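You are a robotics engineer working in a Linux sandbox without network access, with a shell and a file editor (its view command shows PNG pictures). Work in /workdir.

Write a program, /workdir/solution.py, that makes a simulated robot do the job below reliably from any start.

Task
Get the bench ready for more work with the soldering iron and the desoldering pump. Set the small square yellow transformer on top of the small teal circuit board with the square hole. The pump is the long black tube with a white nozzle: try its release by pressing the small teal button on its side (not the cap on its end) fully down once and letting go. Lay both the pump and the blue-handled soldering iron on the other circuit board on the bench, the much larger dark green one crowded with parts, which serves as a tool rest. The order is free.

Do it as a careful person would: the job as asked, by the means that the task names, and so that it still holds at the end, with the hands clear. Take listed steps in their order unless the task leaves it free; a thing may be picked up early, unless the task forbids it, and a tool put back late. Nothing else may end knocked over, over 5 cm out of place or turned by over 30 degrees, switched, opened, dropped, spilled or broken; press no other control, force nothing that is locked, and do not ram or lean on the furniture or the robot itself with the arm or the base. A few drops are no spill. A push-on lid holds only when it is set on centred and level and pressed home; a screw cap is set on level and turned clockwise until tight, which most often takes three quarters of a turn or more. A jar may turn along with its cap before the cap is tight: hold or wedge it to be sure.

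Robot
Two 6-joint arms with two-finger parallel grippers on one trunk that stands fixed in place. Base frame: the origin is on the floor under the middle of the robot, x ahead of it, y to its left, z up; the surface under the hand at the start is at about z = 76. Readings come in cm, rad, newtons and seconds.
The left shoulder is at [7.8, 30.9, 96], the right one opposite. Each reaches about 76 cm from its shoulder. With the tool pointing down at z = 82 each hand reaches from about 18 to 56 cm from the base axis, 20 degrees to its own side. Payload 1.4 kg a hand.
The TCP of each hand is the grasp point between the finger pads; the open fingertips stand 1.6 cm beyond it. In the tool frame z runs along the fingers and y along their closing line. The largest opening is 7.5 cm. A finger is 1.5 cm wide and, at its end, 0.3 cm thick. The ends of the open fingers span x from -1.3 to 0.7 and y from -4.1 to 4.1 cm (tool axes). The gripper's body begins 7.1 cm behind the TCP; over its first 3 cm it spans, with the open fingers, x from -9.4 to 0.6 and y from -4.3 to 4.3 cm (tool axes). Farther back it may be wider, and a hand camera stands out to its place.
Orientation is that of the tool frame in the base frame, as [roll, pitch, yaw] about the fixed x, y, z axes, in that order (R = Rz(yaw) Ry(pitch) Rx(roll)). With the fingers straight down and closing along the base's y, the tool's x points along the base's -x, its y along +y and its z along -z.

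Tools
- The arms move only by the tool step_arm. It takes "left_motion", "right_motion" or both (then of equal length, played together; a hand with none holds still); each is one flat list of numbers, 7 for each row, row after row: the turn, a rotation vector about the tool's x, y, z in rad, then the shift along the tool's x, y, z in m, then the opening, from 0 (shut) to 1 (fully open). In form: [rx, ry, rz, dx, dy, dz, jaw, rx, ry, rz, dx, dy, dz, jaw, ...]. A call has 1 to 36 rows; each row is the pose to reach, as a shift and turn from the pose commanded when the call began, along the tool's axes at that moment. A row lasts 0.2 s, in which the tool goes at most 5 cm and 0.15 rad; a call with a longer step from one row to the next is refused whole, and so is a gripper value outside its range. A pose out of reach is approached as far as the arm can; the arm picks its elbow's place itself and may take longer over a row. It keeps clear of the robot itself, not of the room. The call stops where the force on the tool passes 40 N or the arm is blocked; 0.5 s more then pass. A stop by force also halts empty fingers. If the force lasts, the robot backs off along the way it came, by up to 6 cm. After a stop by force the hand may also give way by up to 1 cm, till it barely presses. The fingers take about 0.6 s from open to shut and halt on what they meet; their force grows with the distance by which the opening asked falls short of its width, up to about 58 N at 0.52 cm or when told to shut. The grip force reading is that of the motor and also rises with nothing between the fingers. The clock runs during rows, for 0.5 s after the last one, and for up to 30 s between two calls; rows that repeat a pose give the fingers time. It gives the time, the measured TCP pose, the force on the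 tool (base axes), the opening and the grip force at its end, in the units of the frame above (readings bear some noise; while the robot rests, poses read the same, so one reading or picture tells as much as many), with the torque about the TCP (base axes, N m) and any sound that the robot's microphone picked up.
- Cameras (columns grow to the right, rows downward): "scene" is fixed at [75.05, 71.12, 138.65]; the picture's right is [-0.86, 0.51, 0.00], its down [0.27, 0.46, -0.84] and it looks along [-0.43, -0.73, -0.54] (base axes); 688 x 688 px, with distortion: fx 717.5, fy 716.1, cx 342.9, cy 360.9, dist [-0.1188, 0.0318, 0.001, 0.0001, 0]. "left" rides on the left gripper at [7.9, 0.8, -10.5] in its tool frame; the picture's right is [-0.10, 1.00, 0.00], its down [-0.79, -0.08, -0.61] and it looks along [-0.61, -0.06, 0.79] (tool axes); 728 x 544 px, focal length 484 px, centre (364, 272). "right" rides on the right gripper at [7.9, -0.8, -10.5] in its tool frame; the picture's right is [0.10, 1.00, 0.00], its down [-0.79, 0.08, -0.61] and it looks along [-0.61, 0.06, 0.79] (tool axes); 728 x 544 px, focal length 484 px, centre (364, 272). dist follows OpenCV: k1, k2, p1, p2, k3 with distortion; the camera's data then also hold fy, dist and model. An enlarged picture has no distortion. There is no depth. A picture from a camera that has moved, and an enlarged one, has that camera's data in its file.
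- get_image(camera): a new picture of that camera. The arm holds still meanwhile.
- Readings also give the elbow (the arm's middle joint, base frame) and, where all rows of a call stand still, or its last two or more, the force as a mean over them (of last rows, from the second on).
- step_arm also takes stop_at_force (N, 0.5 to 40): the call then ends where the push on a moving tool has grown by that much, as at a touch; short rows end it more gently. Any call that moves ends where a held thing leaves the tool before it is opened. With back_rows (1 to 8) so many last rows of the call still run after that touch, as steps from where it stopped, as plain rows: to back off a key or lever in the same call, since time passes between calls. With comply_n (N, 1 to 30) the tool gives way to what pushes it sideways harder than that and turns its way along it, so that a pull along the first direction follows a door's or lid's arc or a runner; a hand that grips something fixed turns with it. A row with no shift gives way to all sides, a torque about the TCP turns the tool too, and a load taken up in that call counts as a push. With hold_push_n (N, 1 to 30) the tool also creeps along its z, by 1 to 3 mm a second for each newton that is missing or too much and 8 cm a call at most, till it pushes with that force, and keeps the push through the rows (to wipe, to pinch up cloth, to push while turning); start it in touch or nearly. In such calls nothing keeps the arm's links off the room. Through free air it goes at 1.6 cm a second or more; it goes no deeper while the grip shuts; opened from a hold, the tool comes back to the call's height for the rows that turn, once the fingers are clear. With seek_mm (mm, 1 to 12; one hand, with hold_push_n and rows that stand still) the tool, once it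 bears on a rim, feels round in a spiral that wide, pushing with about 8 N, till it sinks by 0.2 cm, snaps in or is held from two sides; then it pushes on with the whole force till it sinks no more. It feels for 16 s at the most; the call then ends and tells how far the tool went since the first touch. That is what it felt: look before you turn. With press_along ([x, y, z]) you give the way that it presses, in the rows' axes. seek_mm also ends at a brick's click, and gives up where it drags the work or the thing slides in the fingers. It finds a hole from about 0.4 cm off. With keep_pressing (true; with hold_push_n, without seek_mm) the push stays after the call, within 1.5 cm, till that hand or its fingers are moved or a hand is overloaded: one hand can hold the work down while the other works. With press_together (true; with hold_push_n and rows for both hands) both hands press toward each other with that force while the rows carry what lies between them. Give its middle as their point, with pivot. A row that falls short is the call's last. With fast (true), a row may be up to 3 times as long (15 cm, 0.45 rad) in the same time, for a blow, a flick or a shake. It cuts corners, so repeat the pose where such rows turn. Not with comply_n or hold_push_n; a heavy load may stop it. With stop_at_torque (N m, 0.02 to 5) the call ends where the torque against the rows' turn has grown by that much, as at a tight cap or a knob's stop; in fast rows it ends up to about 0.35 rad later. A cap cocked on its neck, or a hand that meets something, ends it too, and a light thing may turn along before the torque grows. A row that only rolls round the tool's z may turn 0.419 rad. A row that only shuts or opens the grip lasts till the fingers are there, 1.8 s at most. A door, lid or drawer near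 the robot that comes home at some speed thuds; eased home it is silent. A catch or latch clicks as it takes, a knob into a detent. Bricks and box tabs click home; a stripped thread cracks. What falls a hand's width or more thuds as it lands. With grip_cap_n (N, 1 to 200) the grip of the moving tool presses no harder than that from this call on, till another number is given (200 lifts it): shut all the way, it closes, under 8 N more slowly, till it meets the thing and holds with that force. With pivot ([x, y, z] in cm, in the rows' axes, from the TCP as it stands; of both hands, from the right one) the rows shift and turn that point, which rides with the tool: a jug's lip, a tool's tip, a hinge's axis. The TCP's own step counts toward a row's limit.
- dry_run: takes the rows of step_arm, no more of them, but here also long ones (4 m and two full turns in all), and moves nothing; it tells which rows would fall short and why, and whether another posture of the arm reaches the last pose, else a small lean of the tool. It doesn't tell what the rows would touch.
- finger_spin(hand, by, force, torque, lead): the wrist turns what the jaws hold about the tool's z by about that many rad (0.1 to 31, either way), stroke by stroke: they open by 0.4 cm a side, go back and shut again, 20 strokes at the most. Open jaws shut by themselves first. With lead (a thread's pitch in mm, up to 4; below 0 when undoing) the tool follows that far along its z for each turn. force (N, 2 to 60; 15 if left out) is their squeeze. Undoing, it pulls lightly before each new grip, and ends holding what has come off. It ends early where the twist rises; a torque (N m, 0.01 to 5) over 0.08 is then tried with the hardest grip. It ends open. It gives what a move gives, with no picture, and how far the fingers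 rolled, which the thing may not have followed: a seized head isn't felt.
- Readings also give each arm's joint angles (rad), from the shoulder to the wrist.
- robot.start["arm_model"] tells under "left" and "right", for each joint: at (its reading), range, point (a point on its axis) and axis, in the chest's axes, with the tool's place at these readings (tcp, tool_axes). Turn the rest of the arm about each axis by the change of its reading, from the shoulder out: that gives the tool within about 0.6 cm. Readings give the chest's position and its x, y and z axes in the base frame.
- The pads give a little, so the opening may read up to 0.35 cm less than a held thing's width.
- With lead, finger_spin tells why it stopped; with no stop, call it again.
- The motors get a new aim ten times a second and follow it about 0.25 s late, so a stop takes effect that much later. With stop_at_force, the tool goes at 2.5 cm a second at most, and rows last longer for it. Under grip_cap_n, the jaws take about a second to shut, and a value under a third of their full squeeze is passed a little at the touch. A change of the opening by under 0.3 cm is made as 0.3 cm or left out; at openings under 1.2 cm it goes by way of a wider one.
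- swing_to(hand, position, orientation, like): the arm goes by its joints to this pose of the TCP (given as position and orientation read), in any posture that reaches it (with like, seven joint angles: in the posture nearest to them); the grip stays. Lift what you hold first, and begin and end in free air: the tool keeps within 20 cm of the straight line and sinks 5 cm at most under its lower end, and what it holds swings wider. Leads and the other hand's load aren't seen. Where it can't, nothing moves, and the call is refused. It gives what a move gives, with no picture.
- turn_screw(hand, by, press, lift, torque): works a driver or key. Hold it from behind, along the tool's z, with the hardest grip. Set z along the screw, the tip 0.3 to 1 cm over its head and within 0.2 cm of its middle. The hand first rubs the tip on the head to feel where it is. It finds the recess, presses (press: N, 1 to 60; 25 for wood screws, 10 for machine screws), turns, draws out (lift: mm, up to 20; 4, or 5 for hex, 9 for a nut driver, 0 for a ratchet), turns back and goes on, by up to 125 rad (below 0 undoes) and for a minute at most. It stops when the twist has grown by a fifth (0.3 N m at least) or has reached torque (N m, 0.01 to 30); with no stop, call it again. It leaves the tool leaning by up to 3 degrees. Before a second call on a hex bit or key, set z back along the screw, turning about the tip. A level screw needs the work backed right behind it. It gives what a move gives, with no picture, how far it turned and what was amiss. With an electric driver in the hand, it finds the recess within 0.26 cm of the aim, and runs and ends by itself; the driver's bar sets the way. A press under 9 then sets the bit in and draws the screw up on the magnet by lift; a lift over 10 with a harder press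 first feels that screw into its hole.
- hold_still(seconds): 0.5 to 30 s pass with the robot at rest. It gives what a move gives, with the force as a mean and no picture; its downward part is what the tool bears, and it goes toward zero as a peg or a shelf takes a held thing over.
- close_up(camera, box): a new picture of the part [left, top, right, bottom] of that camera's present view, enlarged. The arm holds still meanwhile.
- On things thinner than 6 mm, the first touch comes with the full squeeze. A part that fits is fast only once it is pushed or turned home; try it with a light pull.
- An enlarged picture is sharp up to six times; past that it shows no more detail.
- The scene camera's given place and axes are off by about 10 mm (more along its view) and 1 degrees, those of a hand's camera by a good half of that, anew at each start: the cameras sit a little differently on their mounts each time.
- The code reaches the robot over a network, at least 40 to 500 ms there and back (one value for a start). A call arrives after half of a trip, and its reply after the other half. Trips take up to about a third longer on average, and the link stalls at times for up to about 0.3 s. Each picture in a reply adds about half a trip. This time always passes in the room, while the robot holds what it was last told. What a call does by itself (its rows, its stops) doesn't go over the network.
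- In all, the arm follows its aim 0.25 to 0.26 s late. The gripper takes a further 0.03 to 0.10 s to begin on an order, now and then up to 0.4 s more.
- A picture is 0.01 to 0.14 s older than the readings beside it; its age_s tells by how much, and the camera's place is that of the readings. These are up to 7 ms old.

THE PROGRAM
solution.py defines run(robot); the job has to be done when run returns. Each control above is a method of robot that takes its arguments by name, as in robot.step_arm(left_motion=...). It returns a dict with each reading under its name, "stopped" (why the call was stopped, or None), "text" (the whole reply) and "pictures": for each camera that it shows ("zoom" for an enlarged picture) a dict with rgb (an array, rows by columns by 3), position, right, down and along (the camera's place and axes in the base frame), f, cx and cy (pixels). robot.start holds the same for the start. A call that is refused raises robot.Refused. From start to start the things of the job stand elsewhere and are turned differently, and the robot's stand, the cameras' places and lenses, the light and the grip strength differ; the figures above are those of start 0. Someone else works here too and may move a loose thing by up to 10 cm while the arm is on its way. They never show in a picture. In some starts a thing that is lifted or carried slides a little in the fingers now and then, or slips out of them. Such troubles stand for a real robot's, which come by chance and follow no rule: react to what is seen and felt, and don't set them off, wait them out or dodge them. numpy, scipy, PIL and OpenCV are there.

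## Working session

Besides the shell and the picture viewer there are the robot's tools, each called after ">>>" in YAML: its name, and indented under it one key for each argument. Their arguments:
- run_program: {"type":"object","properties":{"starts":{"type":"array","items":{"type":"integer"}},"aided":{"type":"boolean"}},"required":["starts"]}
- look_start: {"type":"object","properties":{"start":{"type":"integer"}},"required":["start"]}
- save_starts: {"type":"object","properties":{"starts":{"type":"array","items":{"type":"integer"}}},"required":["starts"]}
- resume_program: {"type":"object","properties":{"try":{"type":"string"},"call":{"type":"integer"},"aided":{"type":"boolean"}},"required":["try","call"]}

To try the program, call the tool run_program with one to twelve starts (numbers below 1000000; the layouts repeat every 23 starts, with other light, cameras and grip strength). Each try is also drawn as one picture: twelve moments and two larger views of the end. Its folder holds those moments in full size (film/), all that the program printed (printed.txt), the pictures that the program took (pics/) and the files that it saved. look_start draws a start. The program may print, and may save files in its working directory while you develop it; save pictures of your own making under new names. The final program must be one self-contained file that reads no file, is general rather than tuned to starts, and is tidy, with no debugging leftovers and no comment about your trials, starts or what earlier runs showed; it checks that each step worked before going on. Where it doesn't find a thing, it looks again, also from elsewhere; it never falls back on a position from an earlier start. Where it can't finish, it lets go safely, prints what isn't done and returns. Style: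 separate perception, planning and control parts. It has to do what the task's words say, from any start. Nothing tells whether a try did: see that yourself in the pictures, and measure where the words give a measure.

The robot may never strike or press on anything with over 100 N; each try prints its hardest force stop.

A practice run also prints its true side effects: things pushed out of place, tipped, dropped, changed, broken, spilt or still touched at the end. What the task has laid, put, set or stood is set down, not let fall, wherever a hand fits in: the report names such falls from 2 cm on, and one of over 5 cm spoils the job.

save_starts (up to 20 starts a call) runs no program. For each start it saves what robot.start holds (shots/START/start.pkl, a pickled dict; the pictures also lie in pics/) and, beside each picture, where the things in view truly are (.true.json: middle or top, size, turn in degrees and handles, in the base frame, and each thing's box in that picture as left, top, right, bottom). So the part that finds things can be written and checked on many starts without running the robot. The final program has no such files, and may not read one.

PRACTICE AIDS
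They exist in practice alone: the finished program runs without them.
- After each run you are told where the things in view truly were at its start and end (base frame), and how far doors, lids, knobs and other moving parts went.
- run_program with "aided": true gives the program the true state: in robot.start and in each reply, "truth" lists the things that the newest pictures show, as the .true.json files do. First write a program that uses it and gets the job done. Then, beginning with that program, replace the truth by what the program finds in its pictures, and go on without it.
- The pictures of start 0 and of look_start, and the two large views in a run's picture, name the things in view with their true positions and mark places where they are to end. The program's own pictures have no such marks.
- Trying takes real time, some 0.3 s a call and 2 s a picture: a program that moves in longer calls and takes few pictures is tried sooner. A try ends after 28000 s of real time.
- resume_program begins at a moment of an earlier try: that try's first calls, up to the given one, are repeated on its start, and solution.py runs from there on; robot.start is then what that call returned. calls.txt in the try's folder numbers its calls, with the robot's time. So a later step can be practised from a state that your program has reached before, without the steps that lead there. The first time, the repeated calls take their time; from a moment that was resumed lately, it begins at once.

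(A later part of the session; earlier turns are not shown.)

```bash
cd /workdir && cat src/50_control.py src/60_task.py
```

```text
# ----------------------------------------------------------------------------------------------
# Control
# ----------------------------------------------------------------------------------------------

class Arm:
    """Moves one hand to true poses and tells what it feels and sees."""

    MOST_ROWS = 36
    LONGEST_ROW = np.array([4.5, 0.135])
    # Friction stops each joint this far short of its aim.
    LAG = np.array([0.22, 0.55, 0.37, 0.30, 0.38, 0.32]) * DEG
    BEARING_PUSH = 0.7

    def __init__(self, robot, readings, hand):
        self.robot, self.readings, self.hand = robot, readings, hand
        self.model = ArmModel(robot.start, hand)
        self.aim, self.opening = self.angles, FULL_OPENING
        self.take_aim()

    @property
    def angles(self):
        return np.array(self.readings[f"{self.hand}_joint angles"])[ArmModel.JOINTS]

    @property
    def pose(self):
        return self.model.true_pose(self.angles)

    @property
    def width(self):
        return self.readings[f"{self.hand}_width"]

    @property
    def force(self):
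        return np.array(self.readings[f"{self.hand}_ft_force"])

    def look(self):
        picture = self.robot.get_image(camera=self.hand)["pictures"][self.hand]
        return Colours(View(picture, self.hand, self.model, self.angles, self.width))

    def take_aim(self):
        """Makes the pose that the arm reads its aim, since rows count from the aim and that is never told."""
        self.aim = self.angles
        position, orientation, like = (self.readings[f"{self.hand}_{key}"]
                                       for key in ("position", "orientation", "joint angles"))
        with suppress(self.robot.Refused):
            self.readings.update(
                self.robot.swing_to(hand=self.hand, position=position, orientation=orientation, like=like))

    def send(self, aims, **options):
        """Plays aims, given as joint readings, with the present opening."""
        way = [self.aim]
        for aim in aims:
            length = separation(self.model.read_pose(way[-1]), self.model.read_pose(aim))
            way += list(np.linspace(way[-1], aim, int(max(length / self.LONGEST_ROW)) + 2)[1:])
        jaw = np.clip(self.opening / FULL_OPENING, 0, 1)
        for first in range(1, len(way), self.MOST_ROWS):
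            part = way[first:first + self.MOST_ROWS]
            changes = [inverse(self.model.read_pose(self.aim)) @ self.model.read_pose(aim) for aim in part]
            rows = np.concatenate([np.r_[turn_vector(c[:3, :3]), c[:3, 3] / 100, jaw] for c in changes])
            reply = self.robot.step_arm(**{f"{self.hand}_motion": rows.tolist()}, **options)
            self.readings.update(reply)
            self.aim = part[-1]
            if reply["stopped"] or "out of reach" in reply["text"]:
                self.take_aim()
                raise StepFailed(f"the {self.hand} arm stopped: {reply['stopped'] or 'out of reach'}")

    def move(self, *poses, step=3.0):
        """Goes through the poses, with each joint aimed ahead by its lag."""
        way = [self.angles]
        for pose in poses:
            way += self.model.way(way[-1], pose, step)
        aims = way[1:] + self.LAG * np.clip(np.diff(way, axis=0) / (0.05 * DEG), -1, 1)
        self.send([*aims, aims[-1]])

    def settle(self, pose, tolerance=0.12):
        """Works off what is left between the hand and a pose close by. Returns the distance that remains."""
        for _ in range(4):
            distance, angle = separation(self.pose, pose)
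            if distance < tolerance and angle < 1.5 * DEG or self.force[2] > 9:
                break
            goal = self.model.way(self.angles, pose, 3.0)[-1]
            miss, lead = goal - self.angles, self.aim - self.angles
            lead = np.where(lead * miss > 0, lead, 0.8 * self.LAG * np.clip(miss / (0.05 * DEG), -1, 1))
            self.send([goal + lead] * 2)
        return separation(self.pose, pose)[0]

    def travel(self, pose):
        """Takes the empty hand to a pose in free air, drawing it up first if it is low."""
        self.move(plan_rise(self.model, self.pose), pose)

    def lower(self, most):
        """Goes down in small steps until something bears the hand. Tells whether anything did."""
        start = self.pose
        for depth in np.arange(0.4, most + self.BEARING_PUSH, 0.4):
            self.move(moved(start, -depth * UP))
            if self.pose[2, 3] > start[2, 3] - depth + self.BEARING_PUSH:
                self.send([self.angles])
                return True
        return False

    def open(self, opening):
        if opening != self.opening:
            self.opening = opening
            self.send([self.aim] * 2)

    def shut(self, force):
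        self.opening = 0.0
        self.send([self.aim] * 6, grip_cap_n=force)

    @property
    def holds(self):
        return self.opening == 0 and self.width > 0.9

    def back_off(self, distance, step):
        """Draws the hand back along its fingers, as far as the arm can."""
        poses = (backed(self.pose, share * distance) for share in (1, 0.7, 0.4))
        self.move(next((pose for pose in poses if self.model.reaches(pose, slack=0)), self.pose), step=step)

    def let_go(self):
        """Opens the fingers just enough, and draws them clear before opening farther."""
        width = self.width
        self.open(width + 0.9)
        self.back_off(1.2, step=0.4)
        self.open(width + 2.5)
        self.back_off(HOVER, step=1.0)


# ----------------------------------------------------------------------------------------------
# The job
# ----------------------------------------------------------------------------------------------

# Poses of the left hand (x, y, z, and yaw, pitch, roll in degrees); the right one mirrors them.
REST = (26, 34, 96, 0, 0, 0)
SURVEY = [(30, 12, 95, 0, 0, 0), (38, 5, 90, -10, 5, 0), (50, 12, 87, -15, 22, 0), (38, 14, 87, -75, 0, 0),
          (40, 12, 86, 0, 5, -35), (40, 18, 84, 0, 0, 15), (40, 20, 88, 60, 0, 0), (32, 24, 86, -10, -18, 0), REST]
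# Where along each thing the fingers may take it, with costs: clear of the wheel, the hot end and the button.
GRIP_SPOTS = {IRON: {0.3: 0.0, 1.0: 0.3, -0.7: 0.3, -2.2: 0.8}, PUMP: {1.0: 0.0, 2.5: 0.3, 4.0: 0.6, 5.5: 1.0},
              TRANSFORMER: {0.0: 0.0}}
HOLDING_SPOTS = {4.8: 0.0, 5.6: 0.4, 4.0: 0.6}
GRIP_FORCE = {IRON: 35, PUMP: 40, TRANSFORMER: 20}
BUTTON_FORCE = 50
TRIES = 3
ROUNDS = 5


def stance(hand, x, y, z, yaw, pitch, roll):
    return tool_pose((x, SIDE[hand] * y, z), SIDE[hand] * yaw * DEG, pitch * DEG, SIDE[hand] * roll * DEG)


class Job:
    def __init__(self, robot):
        readings = dict(robot.start)
        self.failures = (StepFailed, robot.Refused)
        self.arms = {hand: Arm(robot, readings, hand) for hand in HANDS}
        self.models = {hand: arm.model for hand, arm in self.arms.items()}
        self.places = {}
        self.in_place = dict.fromkeys(GOALS, False)
        self.pressed = False

    # Looking

    def rest(self, hand):
        arm, pose = self.arms[hand], stance(hand, *REST)
        if separation(arm.pose, pose)[0] > 5:
            arm.travel(pose)

    def use(self, hand):
        """This hand's arm, with the other one out of its way."""
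        self.rest(OTHER[hand])
        return self.arms[hand]

    def look_from(self, hand, poses):
        arm, sights = self.use(hand), []
        for pose in poses:
            arm.travel(pose)
            arm.open(FULL_OPENING)
            sights.append(arm.look())
        return sights

    def survey(self):
        return [sight for hand in HANDS for sight in self.look_from(hand, [stance(hand, *pose) for pose in SURVEY])]

    def prepare(self):
        sights = self.survey()
        calibrate(self.models, [sight.view for sight in sights])
        for name in SIZE:
            self.note(name, sights, least=0.1)

    def note(self, name, sights, least=LEAST_SCORE):
        """Keeps the thing's pose if these views show it. Tells whether they do."""
        pose = BoardMap(name, sights).find(least) if name in SURFACE else find_thing(name, sights, self.places, least)
        if pose is not None:
            self.places[name] = pose
        return pose is not None

    def locate(self, name):
        """Finds the thing afresh from close by, searching the bench if need be. Returns the views."""
        for attempt in range(4):
            if name in self.places:
                target = self.places[name][:3, 3]
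                hand = "left" if target[1] > 0 else "right"
                turns = (np.array([-50, 0, 50]) + (0, 20, -20, 35)[attempt]) * DEG
                distance = 22 + SIZE[name][0] / 3 + attempt
                sights = self.look_from(hand, plan_vantages(self.models[hand], target, distance, turns))
                if self.note(name, sights):
                    if norm(self.places[name][:3, 3] - target) < 3:
                        return sights
                    continue
                if attempt == 0 and self.note(name, sights, least=0.1):
                    continue
            self.note(name, self.survey(), least=0.1)
        raise StepFailed(f"the {name} is not to be found")

    def check(self, name):
        """Looks whether the thing lies on its board. Returns the views of the thing."""
        self.in_place[name] = False
        self.locate(GOALS[name])
        sights = self.locate(name)
        self.in_place[name] = is_in_place(name, self.places)
        return sights

    # Handling

    def pick(self, name, sights):
        """Grasps and lifts the thing. Returns the arm, its grip and the thing's pose in the tool frame."""
        to_press = name == PUMP and not self.pressed
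        spots = {along: cost + 6 * cord_share(sights, name, self.places[name], along)
                 for along, cost in (HOLDING_SPOTS if to_press else GRIP_SPOTS[name]).items()}
        hand, grip = plan_grasp(self.models, name, self.places, spots, to_press)
        arm, width = self.use(hand), GRIP_WIDTH[name]
        hover = plan_rise(arm.model, grip.on(self.places[name]))
        arm.travel(plan_rise(arm.model, hover, TRAVEL_HEIGHT + 3))
        arm.move(hover, step=1.0)
        arm.open(FULL_OPENING)
        self.confirm(name, arm.look())
        arm.open(width + APPROACH_GAP)
        arm.move(backed(grip.on(self.places[name]), HOVER), grip.on(self.places[name]), step=0.7)
        arm.settle(grip.on(self.places[name]), 0.25)
        self.confirm(name, arm.look(), near=True)
        arm.open(width + 0.7)
        grip = grip.deepest(name, width + 0.4)
        if arm.settle(grip.on(self.places[name])) > 0.7:
            raise StepFailed(f"the fingers do not get down beside the {name}")
        arm.shut(GRIP_FORCE[name])
        held = inverse(arm.pose) @ self.places[name]
        held[1, 3] = 0.0
        self.feel(arm, name)
        arm.move(raised(grip.on(self.places[name]), name, held), step=0.8)
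        self.feel(arm, name)
        return arm, grip, held

    def confirm(self, name, sight, near=False):
        """Makes sure that the thing still lies where the hand is about to take it."""
        pose = track_thing(name, sight, self.places[name])
        if pose is not None:
            self.places[name] = pose
        elif not (near and shows_body(name, sight, self.places[name])):
            self.note(name, [sight])
            raise StepFailed(f"the {name} is no longer where it was seen")

    @staticmethod
    def feel(arm, name):
        if abs(arm.width - GRIP_WIDTH[name] + 0.15) > 0.6:
            raise StepFailed(f"the fingers are {arm.width:.1f} cm apart and do not hold the {name}")

    def set_down(self, arm, name, grip):
        """Carries the thing low over the bench to its board and lowers it until the board bears it."""
        board = GOALS[name]
        for _ in range(3):
            tool = plan_set_down(arm.model, name, grip, self.places)[1]
            above = moved(tool, (CARRY_HEIGHT - SURFACE[board]) * UP)
            arm.move(above, step=1.6)
            self.feel(arm, name)
            self.places[name] = levelled(tool @ inverse(grip.pose))
            sights = [arm.look()]
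            if BoardMap(board, sights).agrees_with(self.places[board]):
                break
            for pose in plan_glances(arm.model, above):
                arm.move(pose, step=1.6)
                sights.append(arm.look())
            self.note(board, sights, least=0.2)
        arm.move(moved(tool, 2.0 * UP), step=0.7)
        if not arm.lower(4.0):
            raise StepFailed(f"nothing bears the {name}")
        arm.let_go()

    def meet(self, holder, held, grips):
        """Holds the pump out and puts the other hand's open fingers round it. Returns that grip and `held` anew."""
        helper = self.arms[OTHER[holder.hand]]
        for attempt in range(3):
            now = holder.pose if norm(helper.pose[:3, 3] - holder.pose[:3, 3]) < 20 else None
            _, station, grip = plan_meeting(self.models, holder.hand, now, held, grips, self.places)
            if station is not now:
                self.use(holder.hand).move(station, step=1.6)
            self.feel(holder, PUMP)
            expected = self.places[PUMP] = holder.pose @ held
            views = []
            for pose in plan_inspection(helper.model, expected @ grip.pose, expected, attempt):
                helper.move(pose, step=2.0)
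                views.append(helper.look().view)
            pump = measure_held_pump(views, expected)
            if pump is None:
                continue
            held = inverse(holder.pose) @ pump
            if hands_clear(holder.pose, pump @ grip.pose, 0.3):
                helper.open(MEETING_OPENING)
                helper.move(backed(pump @ grip.pose, HOVER), step=1.0)
                helper.settle(backed(pump @ grip.pose, HOVER), 0.3)
                helper.move(pump @ grip.pose, step=0.6)
                if helper.settle(pump @ grip.pose) > 0.5:
                    raise StepFailed("the second hand does not get to the pump")
                self.feel(holder, PUMP)
                return grip, held
        raise StepFailed("the second hand finds no way to the pump")

    def press(self, holder, held):
        """Squeezes the release button down once with the other hand."""
        helper = self.arms[OTHER[holder.hand]]
        _, held = self.meet(holder, held, button_grips())
        helper.shut(BUTTON_FORCE)
        self.pressed = helper.width > holder.width + 0.08
        helper.open(MEETING_OPENING)
        helper.back_off(HOVER + 1, step=0.8)
        if not self.pressed:
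            raise StepFailed("the button was not between the fingers")
        return held

    def hand_over(self, holder, held):
        taker = self.arms[OTHER[holder.hand]]
        grip, _ = self.meet(holder, held, takeover_grips(taker.model, self.places))
        taker.shut(GRIP_FORCE[PUMP])
        self.feel(taker, PUMP)
        holder.open(MEETING_OPENING)
        holder.back_off(2 * HOVER, step=0.8)
        self.rest(holder.hand)
        self.feel(taker, PUMP)
        return taker, grip

    def bring(self, name, sights):
        arm, grip, held = self.pick(name, sights)
        if name == PUMP and not self.pressed:
            held = self.press(arm, held)
        if name == PUMP and cost_of(plan_set_down, arm.model, name, grip, self.places) > 1.5 and arm.hand == "left":
            arm, grip = self.hand_over(arm, held)
        self.set_down(self.use(arm.hand), name, grip)

    def free_hands(self):
        """Takes an empty hand away, and sets down where it is what a hand still holds."""
        for arm in sorted(self.arms.values(), key=lambda arm: arm.holds):
            if arm.holds and not self.arms[OTHER[arm.hand]].holds:
                self.attempt(arm.move, tool_pose(arm.pose[:3, 3], *tool_angles(arm.pose)[:2]))
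                self.attempt(arm.lower, arm.pose[2, 3] - BENCH_Z)
            if arm.opening < FULL_OPENING:
                self.attempt(arm.let_go)
            self.attempt(self.rest, arm.hand)
            self.attempt(arm.open, FULL_OPENING)

    def attempt(self, step, *arguments):
        try:
            step(*arguments)
        except self.failures as trouble:
            print(f"Trouble: {trouble}")
            return False
        return True

    # The whole

    def see_to(self, name):
        """Looks at the thing and brings it to its board until it lies there. Tells whether it was left alone."""
        for tries in range(TRIES + 1):
            try:
                sights = self.check(name)
                if tries == TRIES or self.in_place[name] and (self.pressed or name != PUMP):
                    return tries == 0
                self.in_place[name] = False
                self.bring(name, sights)
            except self.failures as trouble:
                print(f"Trouble: {trouble}")
                self.free_hands()
        return False

    def work(self):
        if self.attempt(self.prepare) or self.attempt(self.prepare):
            for _ in range(ROUNDS):
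                if all([self.see_to(name) for name in GOALS]):
                    break
        self.free_hands()
        left = [f"the {name} is not on the {board}" for name, board in GOALS.items() if not self.in_place[name]]
        left += [] if self.pressed else ["the pump's release is not tried"]
        print("Not done: " + "; ".join(left) if left else "The job is done.")


def run(robot):
    Job(robot).work()
```

```bash
cd /workdir && ls dev runs && cat dev/wrap.py dev/common.py dev/mk.sh dev/ed.py dev/tr.sh dev/sum.py && df -h . && ls runs/010* | head -40
```

```text
dev:
_sol.py
a.txt
b.txt
ba.py
base.py
cal.py
calall.sh
common.py
e1.py
e2.py
e3.py
e4.py
e5.py
e6.py
e7.py
e8.py
ed.py
fing.py
fit.py
kin.py
lib0.py
m.jpg
m.png
m0.jpg
m1.jpg
mk.sh
mont.py
moves.py
plan.py
plan2.py
sum.py
summ.py
t.py
top.py
tr.sh
trk.py
txt.py
wrap.py
zoom.py

runs:
003_start0
004_start1
004_start11
004_start5
005_start10
005_start16
005_start18
005_start2
005_start24
005_start3
005_start4
005_start8
006_start0
006_start1
006_start2
006_start8
007_start0
007_start2
008_start2
009_start2
009_start3
009_start9
010_start0
010_start1
010_start10
010_start11
010_start12
010_start4
010_start5
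010_start6
010_start7
010_start8


# ---- practice only ----
import pickle, time, traceback
np.set_printoptions(precision=2, suppress=True, linewidth=220)
_LOGF = open('log.txt', 'w')
def log(*a):
    builtins.print(*a, file=_LOGF, flush=True)
class _Spy:
    def __init__(s, robot):
        s.r = robot; s.start = robot.start; s.Refused = robot.Refused; s.n = 0; s.calls = []; s.last = robot.start; s.truth = {}
        s.note(robot.start)
    def note(s, rep):
        for t in rep.get('truth') or []: s.truth[t['name']] = t
    def get_image(s, camera):
        rep = s.r.get_image(camera=camera); s.n += 1; s.note(rep)
        rep['pictures'][camera]['n'] = s.n
        s.calls.append(dict(n=s.n, cam=camera, pic={k: v for k, v in rep['pictures'][camera].items() if k != 'rgb'}, state={k: v for k, v in s.last.items() if k not in ('pictures', 'truth', 'arm_model')}, truth=dict(s.truth)))
        log(f'   [{s.n}] picture {camera}')
        cv2.imwrite(f'v{s.n:03d}.jpg', rep['pictures'][camera]['rgb'][..., ::-1], [cv2.IMWRITE_JPEG_QUALITY, 98, cv2.IMWRITE_JPEG_SAMPLING_FACTOR, cv2.IMWRITE_JPEG_SAMPLING_FACTOR_444])
        return rep
    def step_arm(s, **kw):
        rep = s.r.step_arm(**kw); s.n += 1; s.last = rep; s.note(rep)
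        for h in HANDS:
            if h + '_motion' in kw:
                m = kw[h + '_motion']
                log(f"   [{s.n}] t{rep['time']:.0f} {h[0]} rows{len(m)//7} jaw{m[-1]*7.5:.1f}", {k: v for k, v in kw.items() if 'motion' not in k} or '', np.array(rep[h + '_position']), 'F', np.array(rep[h + '_ft_force']), 'w', rep[h + '_width'], rep[h + '_gripper_force'], rep['stopped'] or '', rep.get('sound') or '', 'OOR' if 'out of reach' in rep['text'] else '')
        s.calls.append(dict(n=s.n, text=rep['text'][:1500], truth=dict(s.truth)))
        return rep
    def __getattr__(s, k):
        f = getattr(s.r, k)
        def g(**kw):
            s.n += 1; rep = f(**kw); s.note(rep); s.last = rep; log(f'   [{s.n}]', k, rep['time'], rep['stopped']); return rep
        return g
_MODELS = {}
_cal = calibrate
def calibrate(models, views):
    t = time.process_time(); _cal(models, views); _MODELS.update(models)
    log('calibrated', round(time.process_time() - t, 1), *[m.offsets / DEG for m in models.values()])
_run = run
def run(robot):
    global SPY
    SPY = _Spy(robot)
    try:
        _run(SPY)
    except Exception:
        log(traceback.format_exc()); print(traceback.format_exc()[-200:])
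    pickle.dump(dict(start={k: v for k, v in robot.start.items() if k != 'pictures'}, calls=SPY.calls, cal={h: (m.offsets, m.softness, m.base_shift, m.mount_error) for h, m in _MODELS.items()}), open('log.pkl', 'wb'))
    log('cpu', time.process_time())
_NAMES={IRON:'soldering iron',PUMP:'desoldering pump',TRANSFORMER:'small transformer',GREEN_BOARD:'wide green scrap board',TEAL_BOARD:'power circuit board'}
def _f(v):
    if isinstance(v, np.ndarray) and v.shape == (4, 4):
        return f'({v[0,3]:.2f},{v[1,3]:.2f},{v[2,3]:.2f}|y{yaw_of(v[:3,0])/DEG:.0f} e{np.arcsin(v[2,0])/DEG:.0f} r{np.arctan2(v[2,1],v[2,2])/DEG:.0f})'
    if isinstance(v, Grip): return f'G({v.along:.1f},{v.facing/DEG:.0f},{v.pitch/DEG:.0f},{v.roll/DEG:.0f})'
    if isinstance(v, (tuple, list)): return '[' + ' '.join(map(_f, v)) + ']'
    if isinstance(v, float): return f'{v:.2f}'
    return str(v)
_SC = []
_bo = best_of
def best_of(c, l):
    _SC[:] = sorted([round(float(x[0]), 2) for x in c])[::-1][:1]; return _bo(c, l)
_depth = [0]
def _trace(owner, name, extra=None):
    f = getattr(owner, name) if owner else globals()[name]
    def g(*a, **k):
        _depth[0] += 1; t = time.process_time()
        try: r = f(*a, **k)
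        finally: _depth[0] -= 1
        if _depth[0] == 0:
            n = next((x for x in a if isinstance(x, str) and x in _NAMES), PUMP if 'pump' in name else None)
            tr = SPY.truth.get(_NAMES.get(n)) if 'plan' not in name else None
            log(f'{SPY.n} {name}', n or '', _f(r), extra(a, r) if extra else '', _SC if 'plan' not in name else '', ('true', tr['centre'], tr['yaw']) if tr else '', f'{time.process_time()-t:.1f}s')
        return r
    if owner: setattr(owner, name, g)
    else: globals()[name] = g
for _n in ('plan_grasp', 'plan_set_down', 'plan_meeting', 'track_thing', 'measure_held_pump', 'is_in_place'): _trace(None, _n)
_trace(Job, 'note', lambda a, r: _f(a[0].places.get(a[1])))
_trace(BoardMap, 'agrees_with')
_trace(Arm, 'settle'); _trace(Arm, 'lower', lambda a, r: _f(a[0].pose))
import builtins
_np = [0]
def print(*a):
    log(SPY.n, 'PRINT', *a); _np[0] += 1
    if 'rouble' not in str(a[0]): builtins.print(SPY.n, f'({_np[0]-1} troubles)', *a)
_mv = Arm.move
def _move(self, *poses, **k):
    _mv(self, *poses, **k); log('   [ miss', self.pose[:3,3]-poses[-1][:3,3], 'lead', (self.aim-self.angles)/DEG)
Arm.move = _move
import glob,pickle,sys,time,os
_src=''.join(open(f).read() for f in sorted(glob.glob('/workdir/src/[0-9]*.py')))
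open('/workdir/dev/_sol.py','w').write(_src)
from _sol import *
import _sol
np.set_printoptions(precision=2, suppress=True, linewidth=200)
def load_old(run,cal=True):
    st=pickle.load(open(run+'/start.pkl','rb')); L=[l for l in pickle.load(open(run+'/log.pkl','rb')) if l['cam']!='scene']
    M={h:ArmModel(st,h) for h in HANDS}
    if cal:
        for h,v in pickle.load(open(run+'/cal.pkl','rb')).items(): M[h].offsets,M[h].softness,M[h].base_shift,M[h].mount_error=v
    V=[View(l['pic'],l['cam'],M[l['cam']],np.array(l['state'][l['cam']+'_joint angles'])[ArmModel.JOINTS],l['state'][l['cam']+'_width']) for l in L]
    T={}
    for l in L: T.update({x['name']:x for x in l['truth']})
    return M,V,T
NAMES={IRON:'soldering iron',PUMP:'desoldering pump',TRANSFORMER:'small transformer',GREEN_BOARD:'wide green scrap board',TEAL_BOARD:'power circuit board'}
SC=[]
_bo=_sol.best_of
def _best(c,l):
    SC[:]=sorted([round(float(x[0]),2) for x in c])[::-1][:3]; return _bo(c,l)
_sol.best_of=_best
def err(name,p,T):
    t=T[NAMES[name]]
    return np.r_[p[:3,3]-t['centre'],wrap(yaw_of(p[:3,0])-t['yaw']*DEG,np.pi if name in(GREEN_BOARD,TRANSFORMER) else 2*np.pi)/DEG]
def load(run):
    """models, {call: view}, {call: truth}"""
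    if not run.startswith('/'): run='/workdir/runs/'+run
    if os.path.exists(run+'/cal.pkl'):
        M,V,T=load_old(run); return M,dict(enumerate(V)),{i:T for i in range(len(V))}
    D=pickle.load(open(run+'/log.pkl','rb'))
    M={h:ArmModel(D['start'],h) for h in HANDS}
    for h,v in D['cal'].items(): M[h].offsets,M[h].softness,M[h].base_shift,M[h].mount_error=v
    V={};T={}
    for c in D['calls']:
        T[c['n']]=c['truth']
        if 'cam' in c:
            h=c['cam']; f=f"{run}/v{c['n']:03d}.jpg"
            if not os.path.exists(f) or c["n"]>900: continue
            V[c['n']]=View(dict(c['pic'],rgb=cv2.imread(f)[...,::-1]),h,M[h],np.array(c['state'][h+'_joint angles'])[ArmModel.JOINTS],c['state'][h+'_width'])
    return M,V,T
def montage(ims,cols,w,out='/workdir/dev/m.jpg',labels=None):
    ims=[cv2.resize(np.ascontiguousarray(i),(w,int(i.shape[0]*w/i.shape[1])),interpolation=cv2.INTER_AREA) for i in ims]
    h=max(i.shape[0] for i in ims); O=np.zeros((h*((len(ims)+cols-1)//cols),w*cols,3),np.uint8)
    for k,i in enumerate(ims):
        if labels: cv2.putText(i,str(labels[k]),(3,14),0,0.5,(255,60,60),1)
        O[k//cols*h:k//cols*h+i.shape[0],k%cols*w:k%cols*w+w]=i
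    cv2.imwrite(out,O[...,::-1],[cv2.IMWRITE_JPEG_QUALITY,90])
def find(name,S,floor=76.1):
    return BoardMap(name,S).find() if name in SURFACE else find_thing(name,S,floor)
import json
def layout(s):
    st=pickle.load(open(f'/workdir/shots/{s}/start.pkl','rb')); T={}
    for k in (s,s+23,s-23):
        for f in glob.glob(f'/workdir/shots/{k}/pics/*.true.json'):
            for t in json.load(open(f))['things']: T.setdefault(t['name'],t)
    P={n:level_pose(T[k]['centre'],T[k]['yaw']*DEG) for n,k in NAMES.items() if k in T}
    z=-np.array(T['pump release button']['axis']); x=P[PUMP][:3,0]; y=unit(np.cross(z,x)); P[PUMP][:3,:3]=np.c_[x,y,np.cross(x,y)]
    return {h:ArmModel(st,h) for h in HANDS},P
def show(t): return f'({t[0,3]:.0f},{t[1,3]:.0f},{t[2,3]:.1f}|'+','.join(f'{a:.0f}' for a in tool_angles(t)/DEG)+')'
def showg(g): return f'G({g.along:.1f},{g.facing/DEG:.0f},{g.pitch/DEG:.0f},{g.roll/DEG:.0f})'
#!/bin/bash
cd /workdir; cat src/[0-9]*.py "$@" dev/wrap.py > solution.py; python -m py_compile solution.py
class F:
    def __init__(s,p): s.p='/workdir/src/'+[f for f in __import__('os').listdir('/workdir/src') if f.startswith(p)][0]; s.s=open(s.p).read()
    def __enter__(s): return s
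    def __exit__(s,t,*a):
        if t is None: open(s.p,'w').write(s.s)
    def r(s,a,b):
        assert a in s.s, a
        s.s=s.s.replace(a,b)
    def cut(s,a,b,new):
        i=s.s.index(a); j=s.s.index(b,i) if b else len(s.s)
        s.s=s.s[:i]+new+s.s[j:]
#!/bin/bash
# tr.sh run from to [raw]
python3 - "$@" <<'PY'
import sys,re
run,a,b=sys.argv[1],int(sys.argv[2]),int(sys.argv[3]); raw=len(sys.argv)>4; n=0
for l in open(f'/workdir/runs/{run}/log.txt'):
    m=re.match(r'\s*\[?(\d+)',l)
    if m: n=int(m.group(1))
    if a<=n<=b and 'miss' not in l and 'is_in_place' not in l and (raw or (not l.startswith('   [') and 'settle' not in l)):
        l=re.sub(r"desoldering |soldering |'true', |; the commanded.*| \d+\.\ds$",'',l.rstrip()); print(re.sub(r' +',' ',l)[:150])
PY
import sys,glob,pickle,re,numpy as np
for pat in sys.argv[1:]:
  for run in sorted(glob.glob(f'/workdir/runs/{pat}*'),key=lambda r:int(r.split('start')[-1])):
    L=open(run+'/log.txt').read().split('\n')
    print(run.split('/')[-1],' | '.join(re.sub('PRINT |Trouble: |the |; the commanded.*|stopped in ','',l)[:90] for l in L if 'PRINT' in l or 'Error' in l))
    T=pickle.load(open(run+'/log.pkl','rb'))['calls'][-1]['truth']
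    if T:
        out=[]
        for a,b in (('soldering iron','wide green scrap board'),('desoldering pump','wide green scrap board'),('small transformer','power circuit board')):
            y=np.radians(T[b]['yaw']); d=np.subtract(T[a]['centre'],T[b]['centre'])
            out.append(f"{a.split()[1][:4]} ({d[0]*np.cos(y)+d[1]*np.sin(y):.1f},{-d[0]*np.sin(y)+d[1]*np.cos(y):.1f},{T[a]['centre'][2]:.1f}) {(T[a]['yaw']-T[b]['yaw']+90)%180-90:.0f}")
        print('      ',*out,'| notfound',sum(' note ' in l and 'False' in l for l in L),'disagree',sum('agrees_with  False' in l for l in L))
Filesystem      Size  Used Avail Use% Mounted on
/dev/vda        252G  3.4G   78G   5% /
runs/010_start0:
calls.txt
film
film.png
log.pkl
log.txt
printed.txt
solution.py
v005.jpg
v007.jpg
v009.jpg
v011.jpg
v013.jpg
v015.jpg
v017.jpg
v019.jpg
v021.jpg
v023.jpg
v025.jpg
v027.jpg
v029.jpg
v031.jpg
v033.jpg
v035.jpg
v037.jpg
v039.jpg
v041.jpg
v043.jpg
v045.jpg
v047.jpg
v049.jpg
v051.jpg
v054.jpg
v060.jpg
v065.jpg
v078.jpg
v080.jpg
v082.jpg
v084.jpg
v086.jpg
```

```bash
cd /workdir/dev && cat top.py plan.py && cat e8.py && cat trk.py && ./tr.sh 010_start11 0 330
```

```text
from common import *
def top(s,sc=6,x0=27,x1=92,y0=-42,y1=38):
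    st=pickle.load(open(f'/workdir/shots/{s}/start.pkl','rb')); out=None
    X,Y=np.meshgrid(np.arange(x1,x0,-1/sc),np.arange(y1,y0,-1/sc),indexing='ij')
    for cam in ('left','right','scene'):
        p=st['pictures'][cam]
        P=np.stack([X,Y,0*X+76.4],-1)-p['position']; L=P@np.array([p['right'],p['down'],p['along']]).T
        u,v=L[...,0]/L[...,2],L[...,1]/L[...,2]; r2=u*u+v*v; d=p.get('dist',[0]*5); k=1+d[0]*r2+d[1]*r2*r2
        mx=(u*k*p['f']+p['cx']).astype(np.float32); my=(v*k*p.get('fy',p['f'])+p['cy']).astype(np.float32); mx[(L[...,2]<1)|(r2>1.2)]=-9
        im=cv2.remap(np.ascontiguousarray(p['rgb']),mx,my,cv2.INTER_LINEAR)
        out=im if cam=='scene' else out
    return (255*(out/255.)**0.6).astype(np.uint8)
S=list(map(int,sys.argv[1:]))
montage([top(s) for s in S],4,400,labels=S)
from common import *
for s in (map(int,sys.argv[1:]) if len(sys.argv)>1 else range(23)):
    M,P=layout(s); out=[str(s)]; t=time.time()
    for name in GOALS:
        try:
            h,g=plan_grasp(M,name,P,HOLDING_SPOTS if name==PUMP else GRIP_SPOTS[name],name==PUMP)
            out.append(f'| {h[0]} {showg(g)}')
            if name==PUMP:
                held=inverse(g.on(P[name]))@P[name]
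                c,st,g2=plan_meeting(M,h,None,held,button_grips(),P); out.append(f'M{c:.1f}')
                if h=='left' and cost_of(plan_set_down,M[h],name,g,P)>1.5:
                    c,st2,g=plan_meeting(M,h,st,held,takeover_grips(M['right'],P),P); h='right'; out.append(f'H{c:.1f}{"=" if st2 is st else ""}')
            c,tool=plan_set_down(M[h],name,g,P); out.append(f'S{c:.1f}{show(tool)}')
            P[name]=levelled(tool@inverse(g.pose))
        except StepFailed as e: out.append('FAIL '+str(e))
    print(*out,f'{time.time()-t:.0f}s',flush=True)
from common import *
ims=[];lab=[]
for a in sys.argv[2:]:
    run,ns=a.split(':'); M,V,T=load(run)
    for n in map(int,ns.split(',')):
        s=Colours(V[n]); im=V[n].rgb.copy()
        if sys.argv[1]=='t':
          for bl,c in ((s.blobs("yellow", close=1, open_=5),(255,0,0)),(s.blobs("deep yellow", close=3, open_=5),(0,0,255))):
            for b in bl: cv2.polylines(im,[b.outline.astype(np.int32)],True,c,1)
        ims.append(im); lab.append(f'{run} {n}')
montage(ims,3 if len(ims)!=4 and len(ims)<10 else 4,480 if len(ims)!=4 and len(ims)<10 else 370,labels=lab)
import pickle,sys,numpy as np
C=pickle.load(open(f'/workdir/runs/{sys.argv[1]}/log.pkl','rb'))['calls']; last={}
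for c in C[:int(sys.argv[2]) if len(sys.argv)>2 else 900]:
    for k in ('soldering iron','desoldering pump','small transformer'):
        t=c['truth'].get(k)
        if t:
            r=0
            if 'pump' in k and 'pump release button' in c['truth']:
                z=-np.array(c['truth']['pump release button']['axis']); y=np.radians(t['yaw']); r=round(np.degrees(np.arctan2(z[0]*np.sin(y)-z[1]*np.cos(y),z[2])))
            if k not in last or np.linalg.norm(np.subtract(t['centre'],last[k][0]))>0.6 or abs(r-last[k][1])>15:
                print(c['n'],k.split()[1][:4],t['centre'],t['yaw'],r if 'pump' in k else '',end=' ; '); last[k]=(t['centre'],r)
print()
calibrated 14.9 [ 0.81 -1.86 1.76 0.44 0.48 -2.21] [-0.62 -0.83 1.52 2.86 -1.2 0.73]
39 note iron True (50.86,-8.51,77.20|y-1 e3 r-0) [0.75] ([52.4, -8.3, 77.1], 0.0)
39 note pump True (45.12,12.48,77.14|y-64 e1 r43) [0.89] ([46.6, 12.6, 77.1], -63.0)
39 note transformer True (27.98,12.80,76.76|y96 e0 r0) [0.66] ([29.5, 12.7, 76.6], 96.0)
39 note green board True (40.00,-26.60,76.75|y68 e0 r0) [0.79] ([42.0, -26.5, 76.8], 69.0)
39 note teal board True (30.00,-1.00,76.85|y14 e0 r0) [0.68] ([31.7, -0.9, 76.9], 14.0)
45 note green board True (40.00,-26.60,76.75|y68 e0 r0) [0.76] ([42.0, -26.5, 76.8], 69.0)
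51 note iron True (50.94,-8.47,77.20|y-1 e4 r-0) [0.74] ([52.4, -8.3, 77.1], 0.0)
51 plan_grasp iron [right G(0.3,0,5,0)] 
54 track_thing iron (52.06,-8.41,77.20|y-6 e4 r-0) [0.65] ([52.4, -8.3, 77.1], 0.0)
58 track_thing iron (52.05,-8.55,77.20|y-6 e4 r-0) [0.6] ([52.4, -8.3, 77.1], 0.0)
64 PRINT Trouble: a pose is out of the arm's reach
69 lower True (51.55,-8.78,77.97|y175 e-4 r-180) [0.6] 
81 note green board True (40.00,-26.60,76.75|y68 e0 r0) [0.79] ([42.0, -26.5, 76.8], 69.0)
87 note iron True (50.91,-8.85,77.20|y-5 e3 r-0) [0.71] ([52.3, -8.6, 77.1], -3.0)
87 plan_grasp iron [right G(0.3,0,5,0)] 
90 track_thing iron (51.75,-8.68,77.20|y-5 e3 r-0) [0.72] ([52.3, -8.6, 77.1], -3.0)
94 track_thing iron (51.86,-8.78,77.20|y-5 e3 r-0) [0.78] ([52.3, -8.6, 77.1], -3.0)
100 PRINT Trouble: a pose is out of the arm's reach
105 lower True (51.49,-8.68,77.87|y175 e-5 r180) [0.78] 
117 note green board True (40.00,-26.60,76.75|y68 e0 r0) [0.75] ([42.0, -26.5, 76.8], 69.0)
123 note iron True (50.84,-9.04,77.21|y-5 e4 r-0) [0.75] ([52.3, -8.8, 77.2], -4.0)
123 plan_grasp iron [right G(0.3,0,5,0)] 
126 track_thing iron (51.63,-8.91,77.21|y-6 e4 r-0) [0.74] ([52.3, -8.8, 77.2], -4.0)
129 track_thing iron (51.66,-9.01,77.21|y-6 e4 r-0) [0.75] ([52.3, -8.8, 77.2], -4.0)
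137 PRINT Trouble: the right arm stopped: stopped in row 7 (right hand): the held thing left the tool
149 note green board True (40.00,-26.60,76.75|y68 e0 r0) [0.79] ([42.0, -26.5, 76.8], 69.0)
155 note iron True (50.61,-9.43,77.20|y-5 e3 r0) [0.73] ([52.0, -9.2, 77.2], -4.0)
161 note green board True (40.00,-26.60,76.75|y68 e0 r0) [0.79] ([42.0, -26.5, 76.8], 69.0)
168 note pump True (45.09,12.37,77.27|y-63 e1 r42) [0.97] ([46.6, 12.6, 77.1], -63.0)
168 plan_grasp pump [left G(4.8,0,0,0)] 
171 track_thing pump None [0.0] ([46.6, 12.6, 77.1], -63.0)
171 note pump False (45.09,12.37,77.27|y-63 e1 r42) [0.0] ([46.6, 12.6, 77.1], -63.0)
171 PRINT Trouble: the pump is no longer where it was seen
178 note green board True (40.00,-26.60,76.75|y68 e0 r0) [0.75] ([42.0, -26.5, 76.8], 69.0)
185 note pump True (45.06,12.35,77.26|y-63 e1 r42) [0.97] ([46.6, 12.6, 77.1], -63.0)
185 plan_grasp pump [left G(4.8,0,0,0)] 
188 track_thing pump (45.32,12.05,77.27|y-63 e1 r42) [0.74] ([46.6, 12.6, 77.1], -63.0)
195 track_thing pump None [0.0] ([46.6, 12.6, 77.1], -63.0)
201 plan_meeting [2.51 (49.42,0.57,82.88|y179 e0 r-116) G(-2.9,0,0,90)] 
208 measure_held_pump pump (44.96,0.20,81.24|y-1 e-1 r-42) [3.3] ([46.5, 0.2, 81.3], 0.0)
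215 plan_set_down pump [3.21 (40.01,-21.22,78.58|y-127 e0 r-156)] 
215 plan_set_down pump [0.06 (37.20,-26.33,78.17|y-112 e0 r180)] 
215 plan_set_down pump [0.07 (37.11,-26.55,78.22|y-112 e-15 r180)] 
215 plan_set_down pump [0.07 (37.00,-26.82,78.17|y-112 e-30 r180)] 
215 plan_set_down pump [0.07 (37.01,-26.79,78.17|y-112 e0 r180)] 
215 plan_set_down pump [0.07 (36.92,-27.01,78.22|y-112 e-15 r180)] 
215 plan_set_down pump [0.07 (36.81,-27.28,78.17|y-112 e-30 r180)] 
215 plan_meeting [0.87 (49.66,0.77,81.82|y179 e1 r-117) G(-0.3,0,0,90)] 
221 measure_held_pump pump (45.17,0.10,81.07|y-1 e1 r-32) [3.3] ([46.5, 0.1, 81.2], 1.0)
228 plan_set_down pump [0.06 (37.20,-26.33,78.17|y-112 e0 r180)] 
230 agrees_with False [3.3] 
236 note green board True (40.40,-31.40,76.75|y70 e0 r0) [0.7] ([43.5, -31.4, 76.8], 73.0)
236 plan_set_down pump [0.12 (37.59,-31.23,78.17|y-110 e0 r180)] 
238 agrees_with True [0.7] 
243 lower True (37.52,-31.33,79.92|y-110 e0 r180) [0.7] 
254 note green board True (41.60,-31.80,76.75|y72 e0 r0) [0.77] ([43.5, -31.4, 76.8], 73.0)
260 note pump True (36.56,-30.45,78.26|y71 e4 r-126) [0.78] ([38.3, -30.4, 78.1], 72.0)
266 note teal board True (30.40,-1.00,76.85|y12 e0 r0) [0.77] ([31.7, -1.0, 76.9], 13.0)
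274 note transformer True (28.05,12.99,76.76|y95 e-0 r0) [0.71] ([29.5, 12.7, 76.6], 96.0)
274 plan_grasp transformer [right G(0.0,0,5,0)] 
278 track_thing transformer (27.89,13.24,76.76|y96 e-0 r0) [0.74] ([29.5, 12.7, 76.6], 96.0)
283 track_thing transformer (27.82,13.30,76.77|y95 e-0 r0) [0.7] ([29.5, 12.7, 76.6], 96.0)
290 plan_set_down transformer [0.00 (31.37,-2.33,79.60|y-138 e-5 r180)] 
292 agrees_with True [0.7] 
301 lower True (31.36,-2.33,79.82|y-138 e-5 r180) [0.7] 
312 note teal board True (30.40,-1.00,76.85|y12 e0 r0) [0.71] ([31.7, -1.0, 76.9], 13.0)
318 note transformer True (31.55,-1.86,78.61|y42 e-0 r-0) [0.76] ([33.1, -2.0, 78.3], 43.0)
324 note green board True (41.60,-31.80,76.75|y72 e0 r0) [0.76] ([43.5, -31.4, 76.8], 73.0)
330 note iron True (41.70,-21.58,77.26|y76 e4 r-0) [0.76] ([43.1, -21.1, 77.4], 76.0)
```

View /workdir/runs/010_start11/film.png

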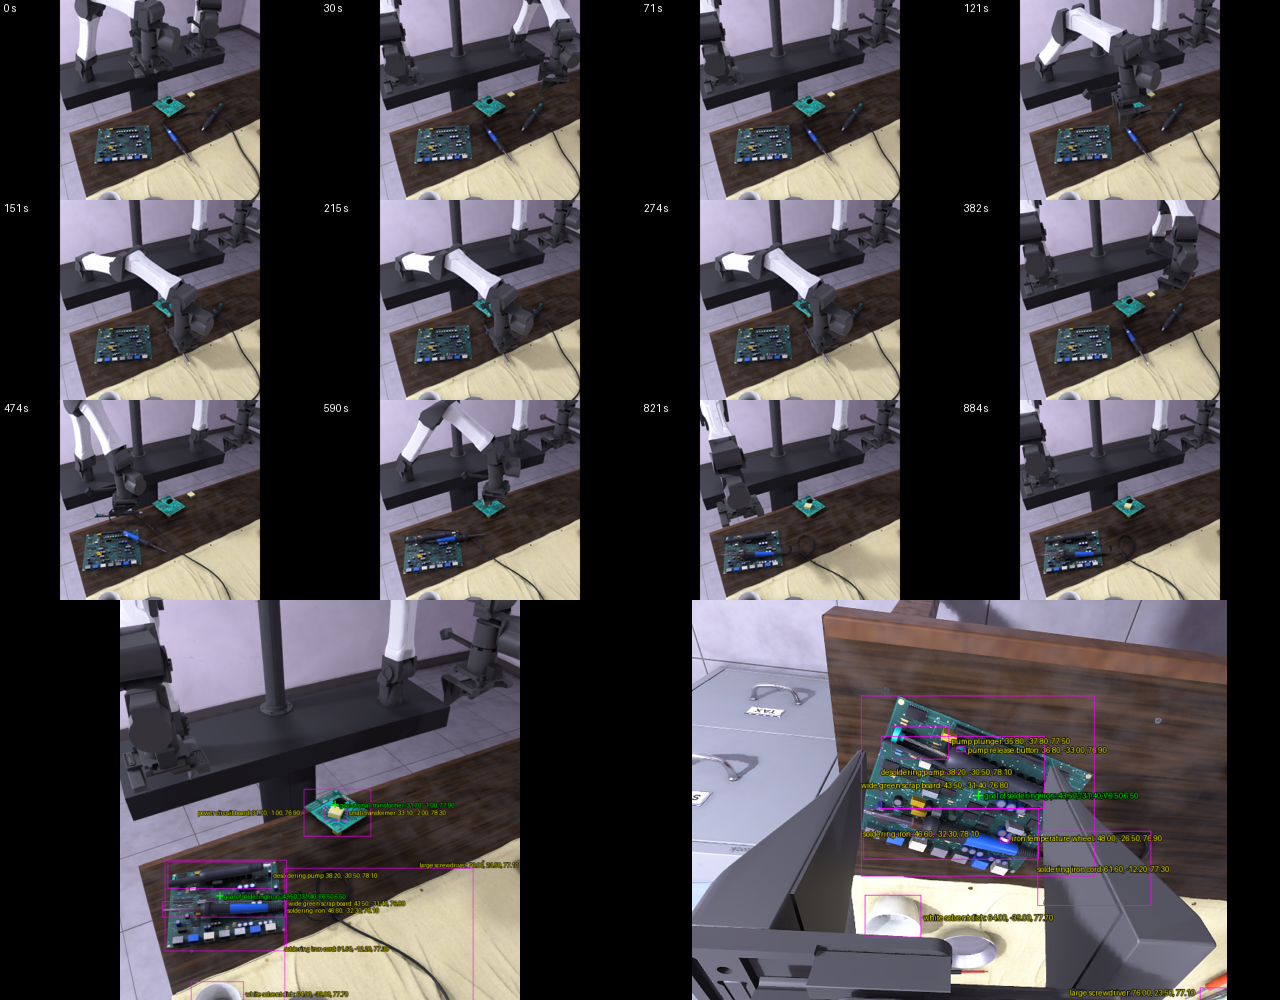

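```bash
cd /workdir/dev && ./tr.sh 010_start11 51 70 raw; ./tr.sh 010_start11 129 138 raw; OMP_NUM_THREADS=1 python top.py 0 1 2 3 4 5 6 7 8 9 10 11 && cp m.jpg m0.jpg &&  OMP_NUM_THREADS=1 python top.py 12 13 14 15 16 17 18 19 20 21 22 && cp m.jpg m1.jpg
```

```text
 [51] picture right
51 note iron True (50.94,-8.47,77.20|y-1 e4 r-0) [0.74] ([52.4, -8.3, 77.1], 0.0)
51 plan_grasp iron [right G(0.3,0,5,0)] 
 [52] t128 r rows14 jaw7.5 [52.15 -7.29 84.41] F [-9. -5.2 -0.5] w 7.5 0.1
 [53] t129 r rows2 jaw7.5 [52.07 -7.45 84.3 ] F [4.3 2.9 0. ] w 7.5 0.0
 [54] picture right
54 track_thing iron (52.06,-8.41,77.20|y-6 e4 r-0) [0.65] ([52.4, -8.3, 77.1], 0.0)
 [55] t132 r rows2 jaw3.8 [51.79 -7.59 83.66] F [6.6 3.1 0.1] w 3.8 0.1
 [56] t134 r rows10 jaw3.8 [53.29 -7.19 78.74] F [-4.2 -1.6 2. ] w 3.8 0.2
 [57] t136 r rows2 jaw3.8 [53.22 -7.29 78.31] F [-6.1 -3.5 1.9] w 3.8 0.1
57 settle 0.14 [0.65] 
 [58] picture right
58 track_thing iron (52.05,-8.55,77.20|y-6 e4 r-0) [0.6] ([52.4, -8.3, 77.1], 0.0)
 [59] t138 r rows2 jaw2.5 [53.28 -7.27 78.37] F [-0.7 -0.3 1. ] w 2.6 0.1
 [60] t139 r rows2 jaw2.5 [53.17 -7.38 78.41] F [7.2 3.7 1. ] w 2.6 0.0
 [61] t140 r rows2 jaw2.5 [53.66 -7.48 79.01] F [-5.5 -1.1 0. ] w 2.6 0.1
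 [62] t142 r rows2 jaw2.5 [53.22 -7.29 78.39] F [12. 5.9 1.1] w 2.6 0.0
 [63] t143 r rows2 jaw2.5 [53.15 -7.56 78.34] F [-10.4 -4.2 1.5] w 2.6 0.1
63 settle 0.21 [0.6] 
 [64] t145 r rows6 jaw0.0 {'grip_cap_n': 35} [53.18 -7.6 78.38] F [3.6 1.6 2.3] w 1.77 29.7
64 PRINT Trouble: a pose is out of the arm's reach
 [65] t146 r rows2 jaw0.0 [53.19 -7.63 78.43] F [5.7 2.9 0.2] w 1.77 29.5
 [66] t148 r rows2 jaw0.0 [53.16 -7.63 78.33] F [4.1 2. 2.7] w 1.77 29.3
 [67] t149 r rows2 jaw0.0 [53.17 -7.6 78.32] F [4.7 2.5 4.9] w 1.77 29.2
 [68] t150 r rows2 jaw0.0 [53.16 -7.62 78.28] F [9.9 5.3 6.1] w 1.77 30.4
 [69] t151 r rows1 jaw0.0 [53.09 -7.68 78.35] F [-8.5 -3.7 -0.6] w 1.77 29.4
69 lower True (51.55,-8.78,77.97|y175 e-4 r-180) [0.6] 
 [70] t153 r rows2 jaw2.7 [53.08 -7.62 78.39] F [-0.5 0.4 0.5] w 2.68 0.1
 [129] picture right
129 track_thing iron (51.66,-9.01,77.21|y-6 e4 r-0) [0.75] ([52.3, -8.8, 77.2], -4.0)
 [130] t269 r rows2 jaw2.5 [52.84 -7.77 78.46] F [0.1 0.3 1.1] w 2.56 0.1
 [131] t270 r rows2 jaw2.5 [52.87 -7.88 78.39] F [-5.1 -1.7 0.8] w 2.56 0.0
 [132] t271 r rows2 jaw2.5 [53.01 -7.98 78.35] F [-3.7 -1.3 0.8] w 2.56 0.0
 [133] t272 r rows2 jaw2.5 [53.02 -7.81 78.3 ] F [3.4 1.8 0.2] w 2.56 0.4
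 [134] t274 r rows2 jaw2.5 [52.93 -7.97 78.36] F [-0.1 0.7 -2.1] w 2.56 0.0
134 settle 0.09 [0.75] 
 [135] t276 r rows6 jaw0.0 {'grip_cap_n': 35} [52.94 -7.95 78.52] F [ 5.5 2.5 -1.5] w 1.75 29.7
 [136] t279 r rows7 jaw0.0 [52.51 -8.18 81.84] F [ 3.8 2.3 -0.1] w 0.0 3.4 stopped in row 7 (right hand): the held thing left the tool
 [137] swing_to 279.8 None
137 PRINT Trouble: the right arm stopped: stopped in row 7 (right hand): the held thing left the tool
 [138] t281 r rows2 jaw0.9 [52.66 -8.13 82.25] F [-4.8 -2.5 -0.7] w 1.01 0.0
```

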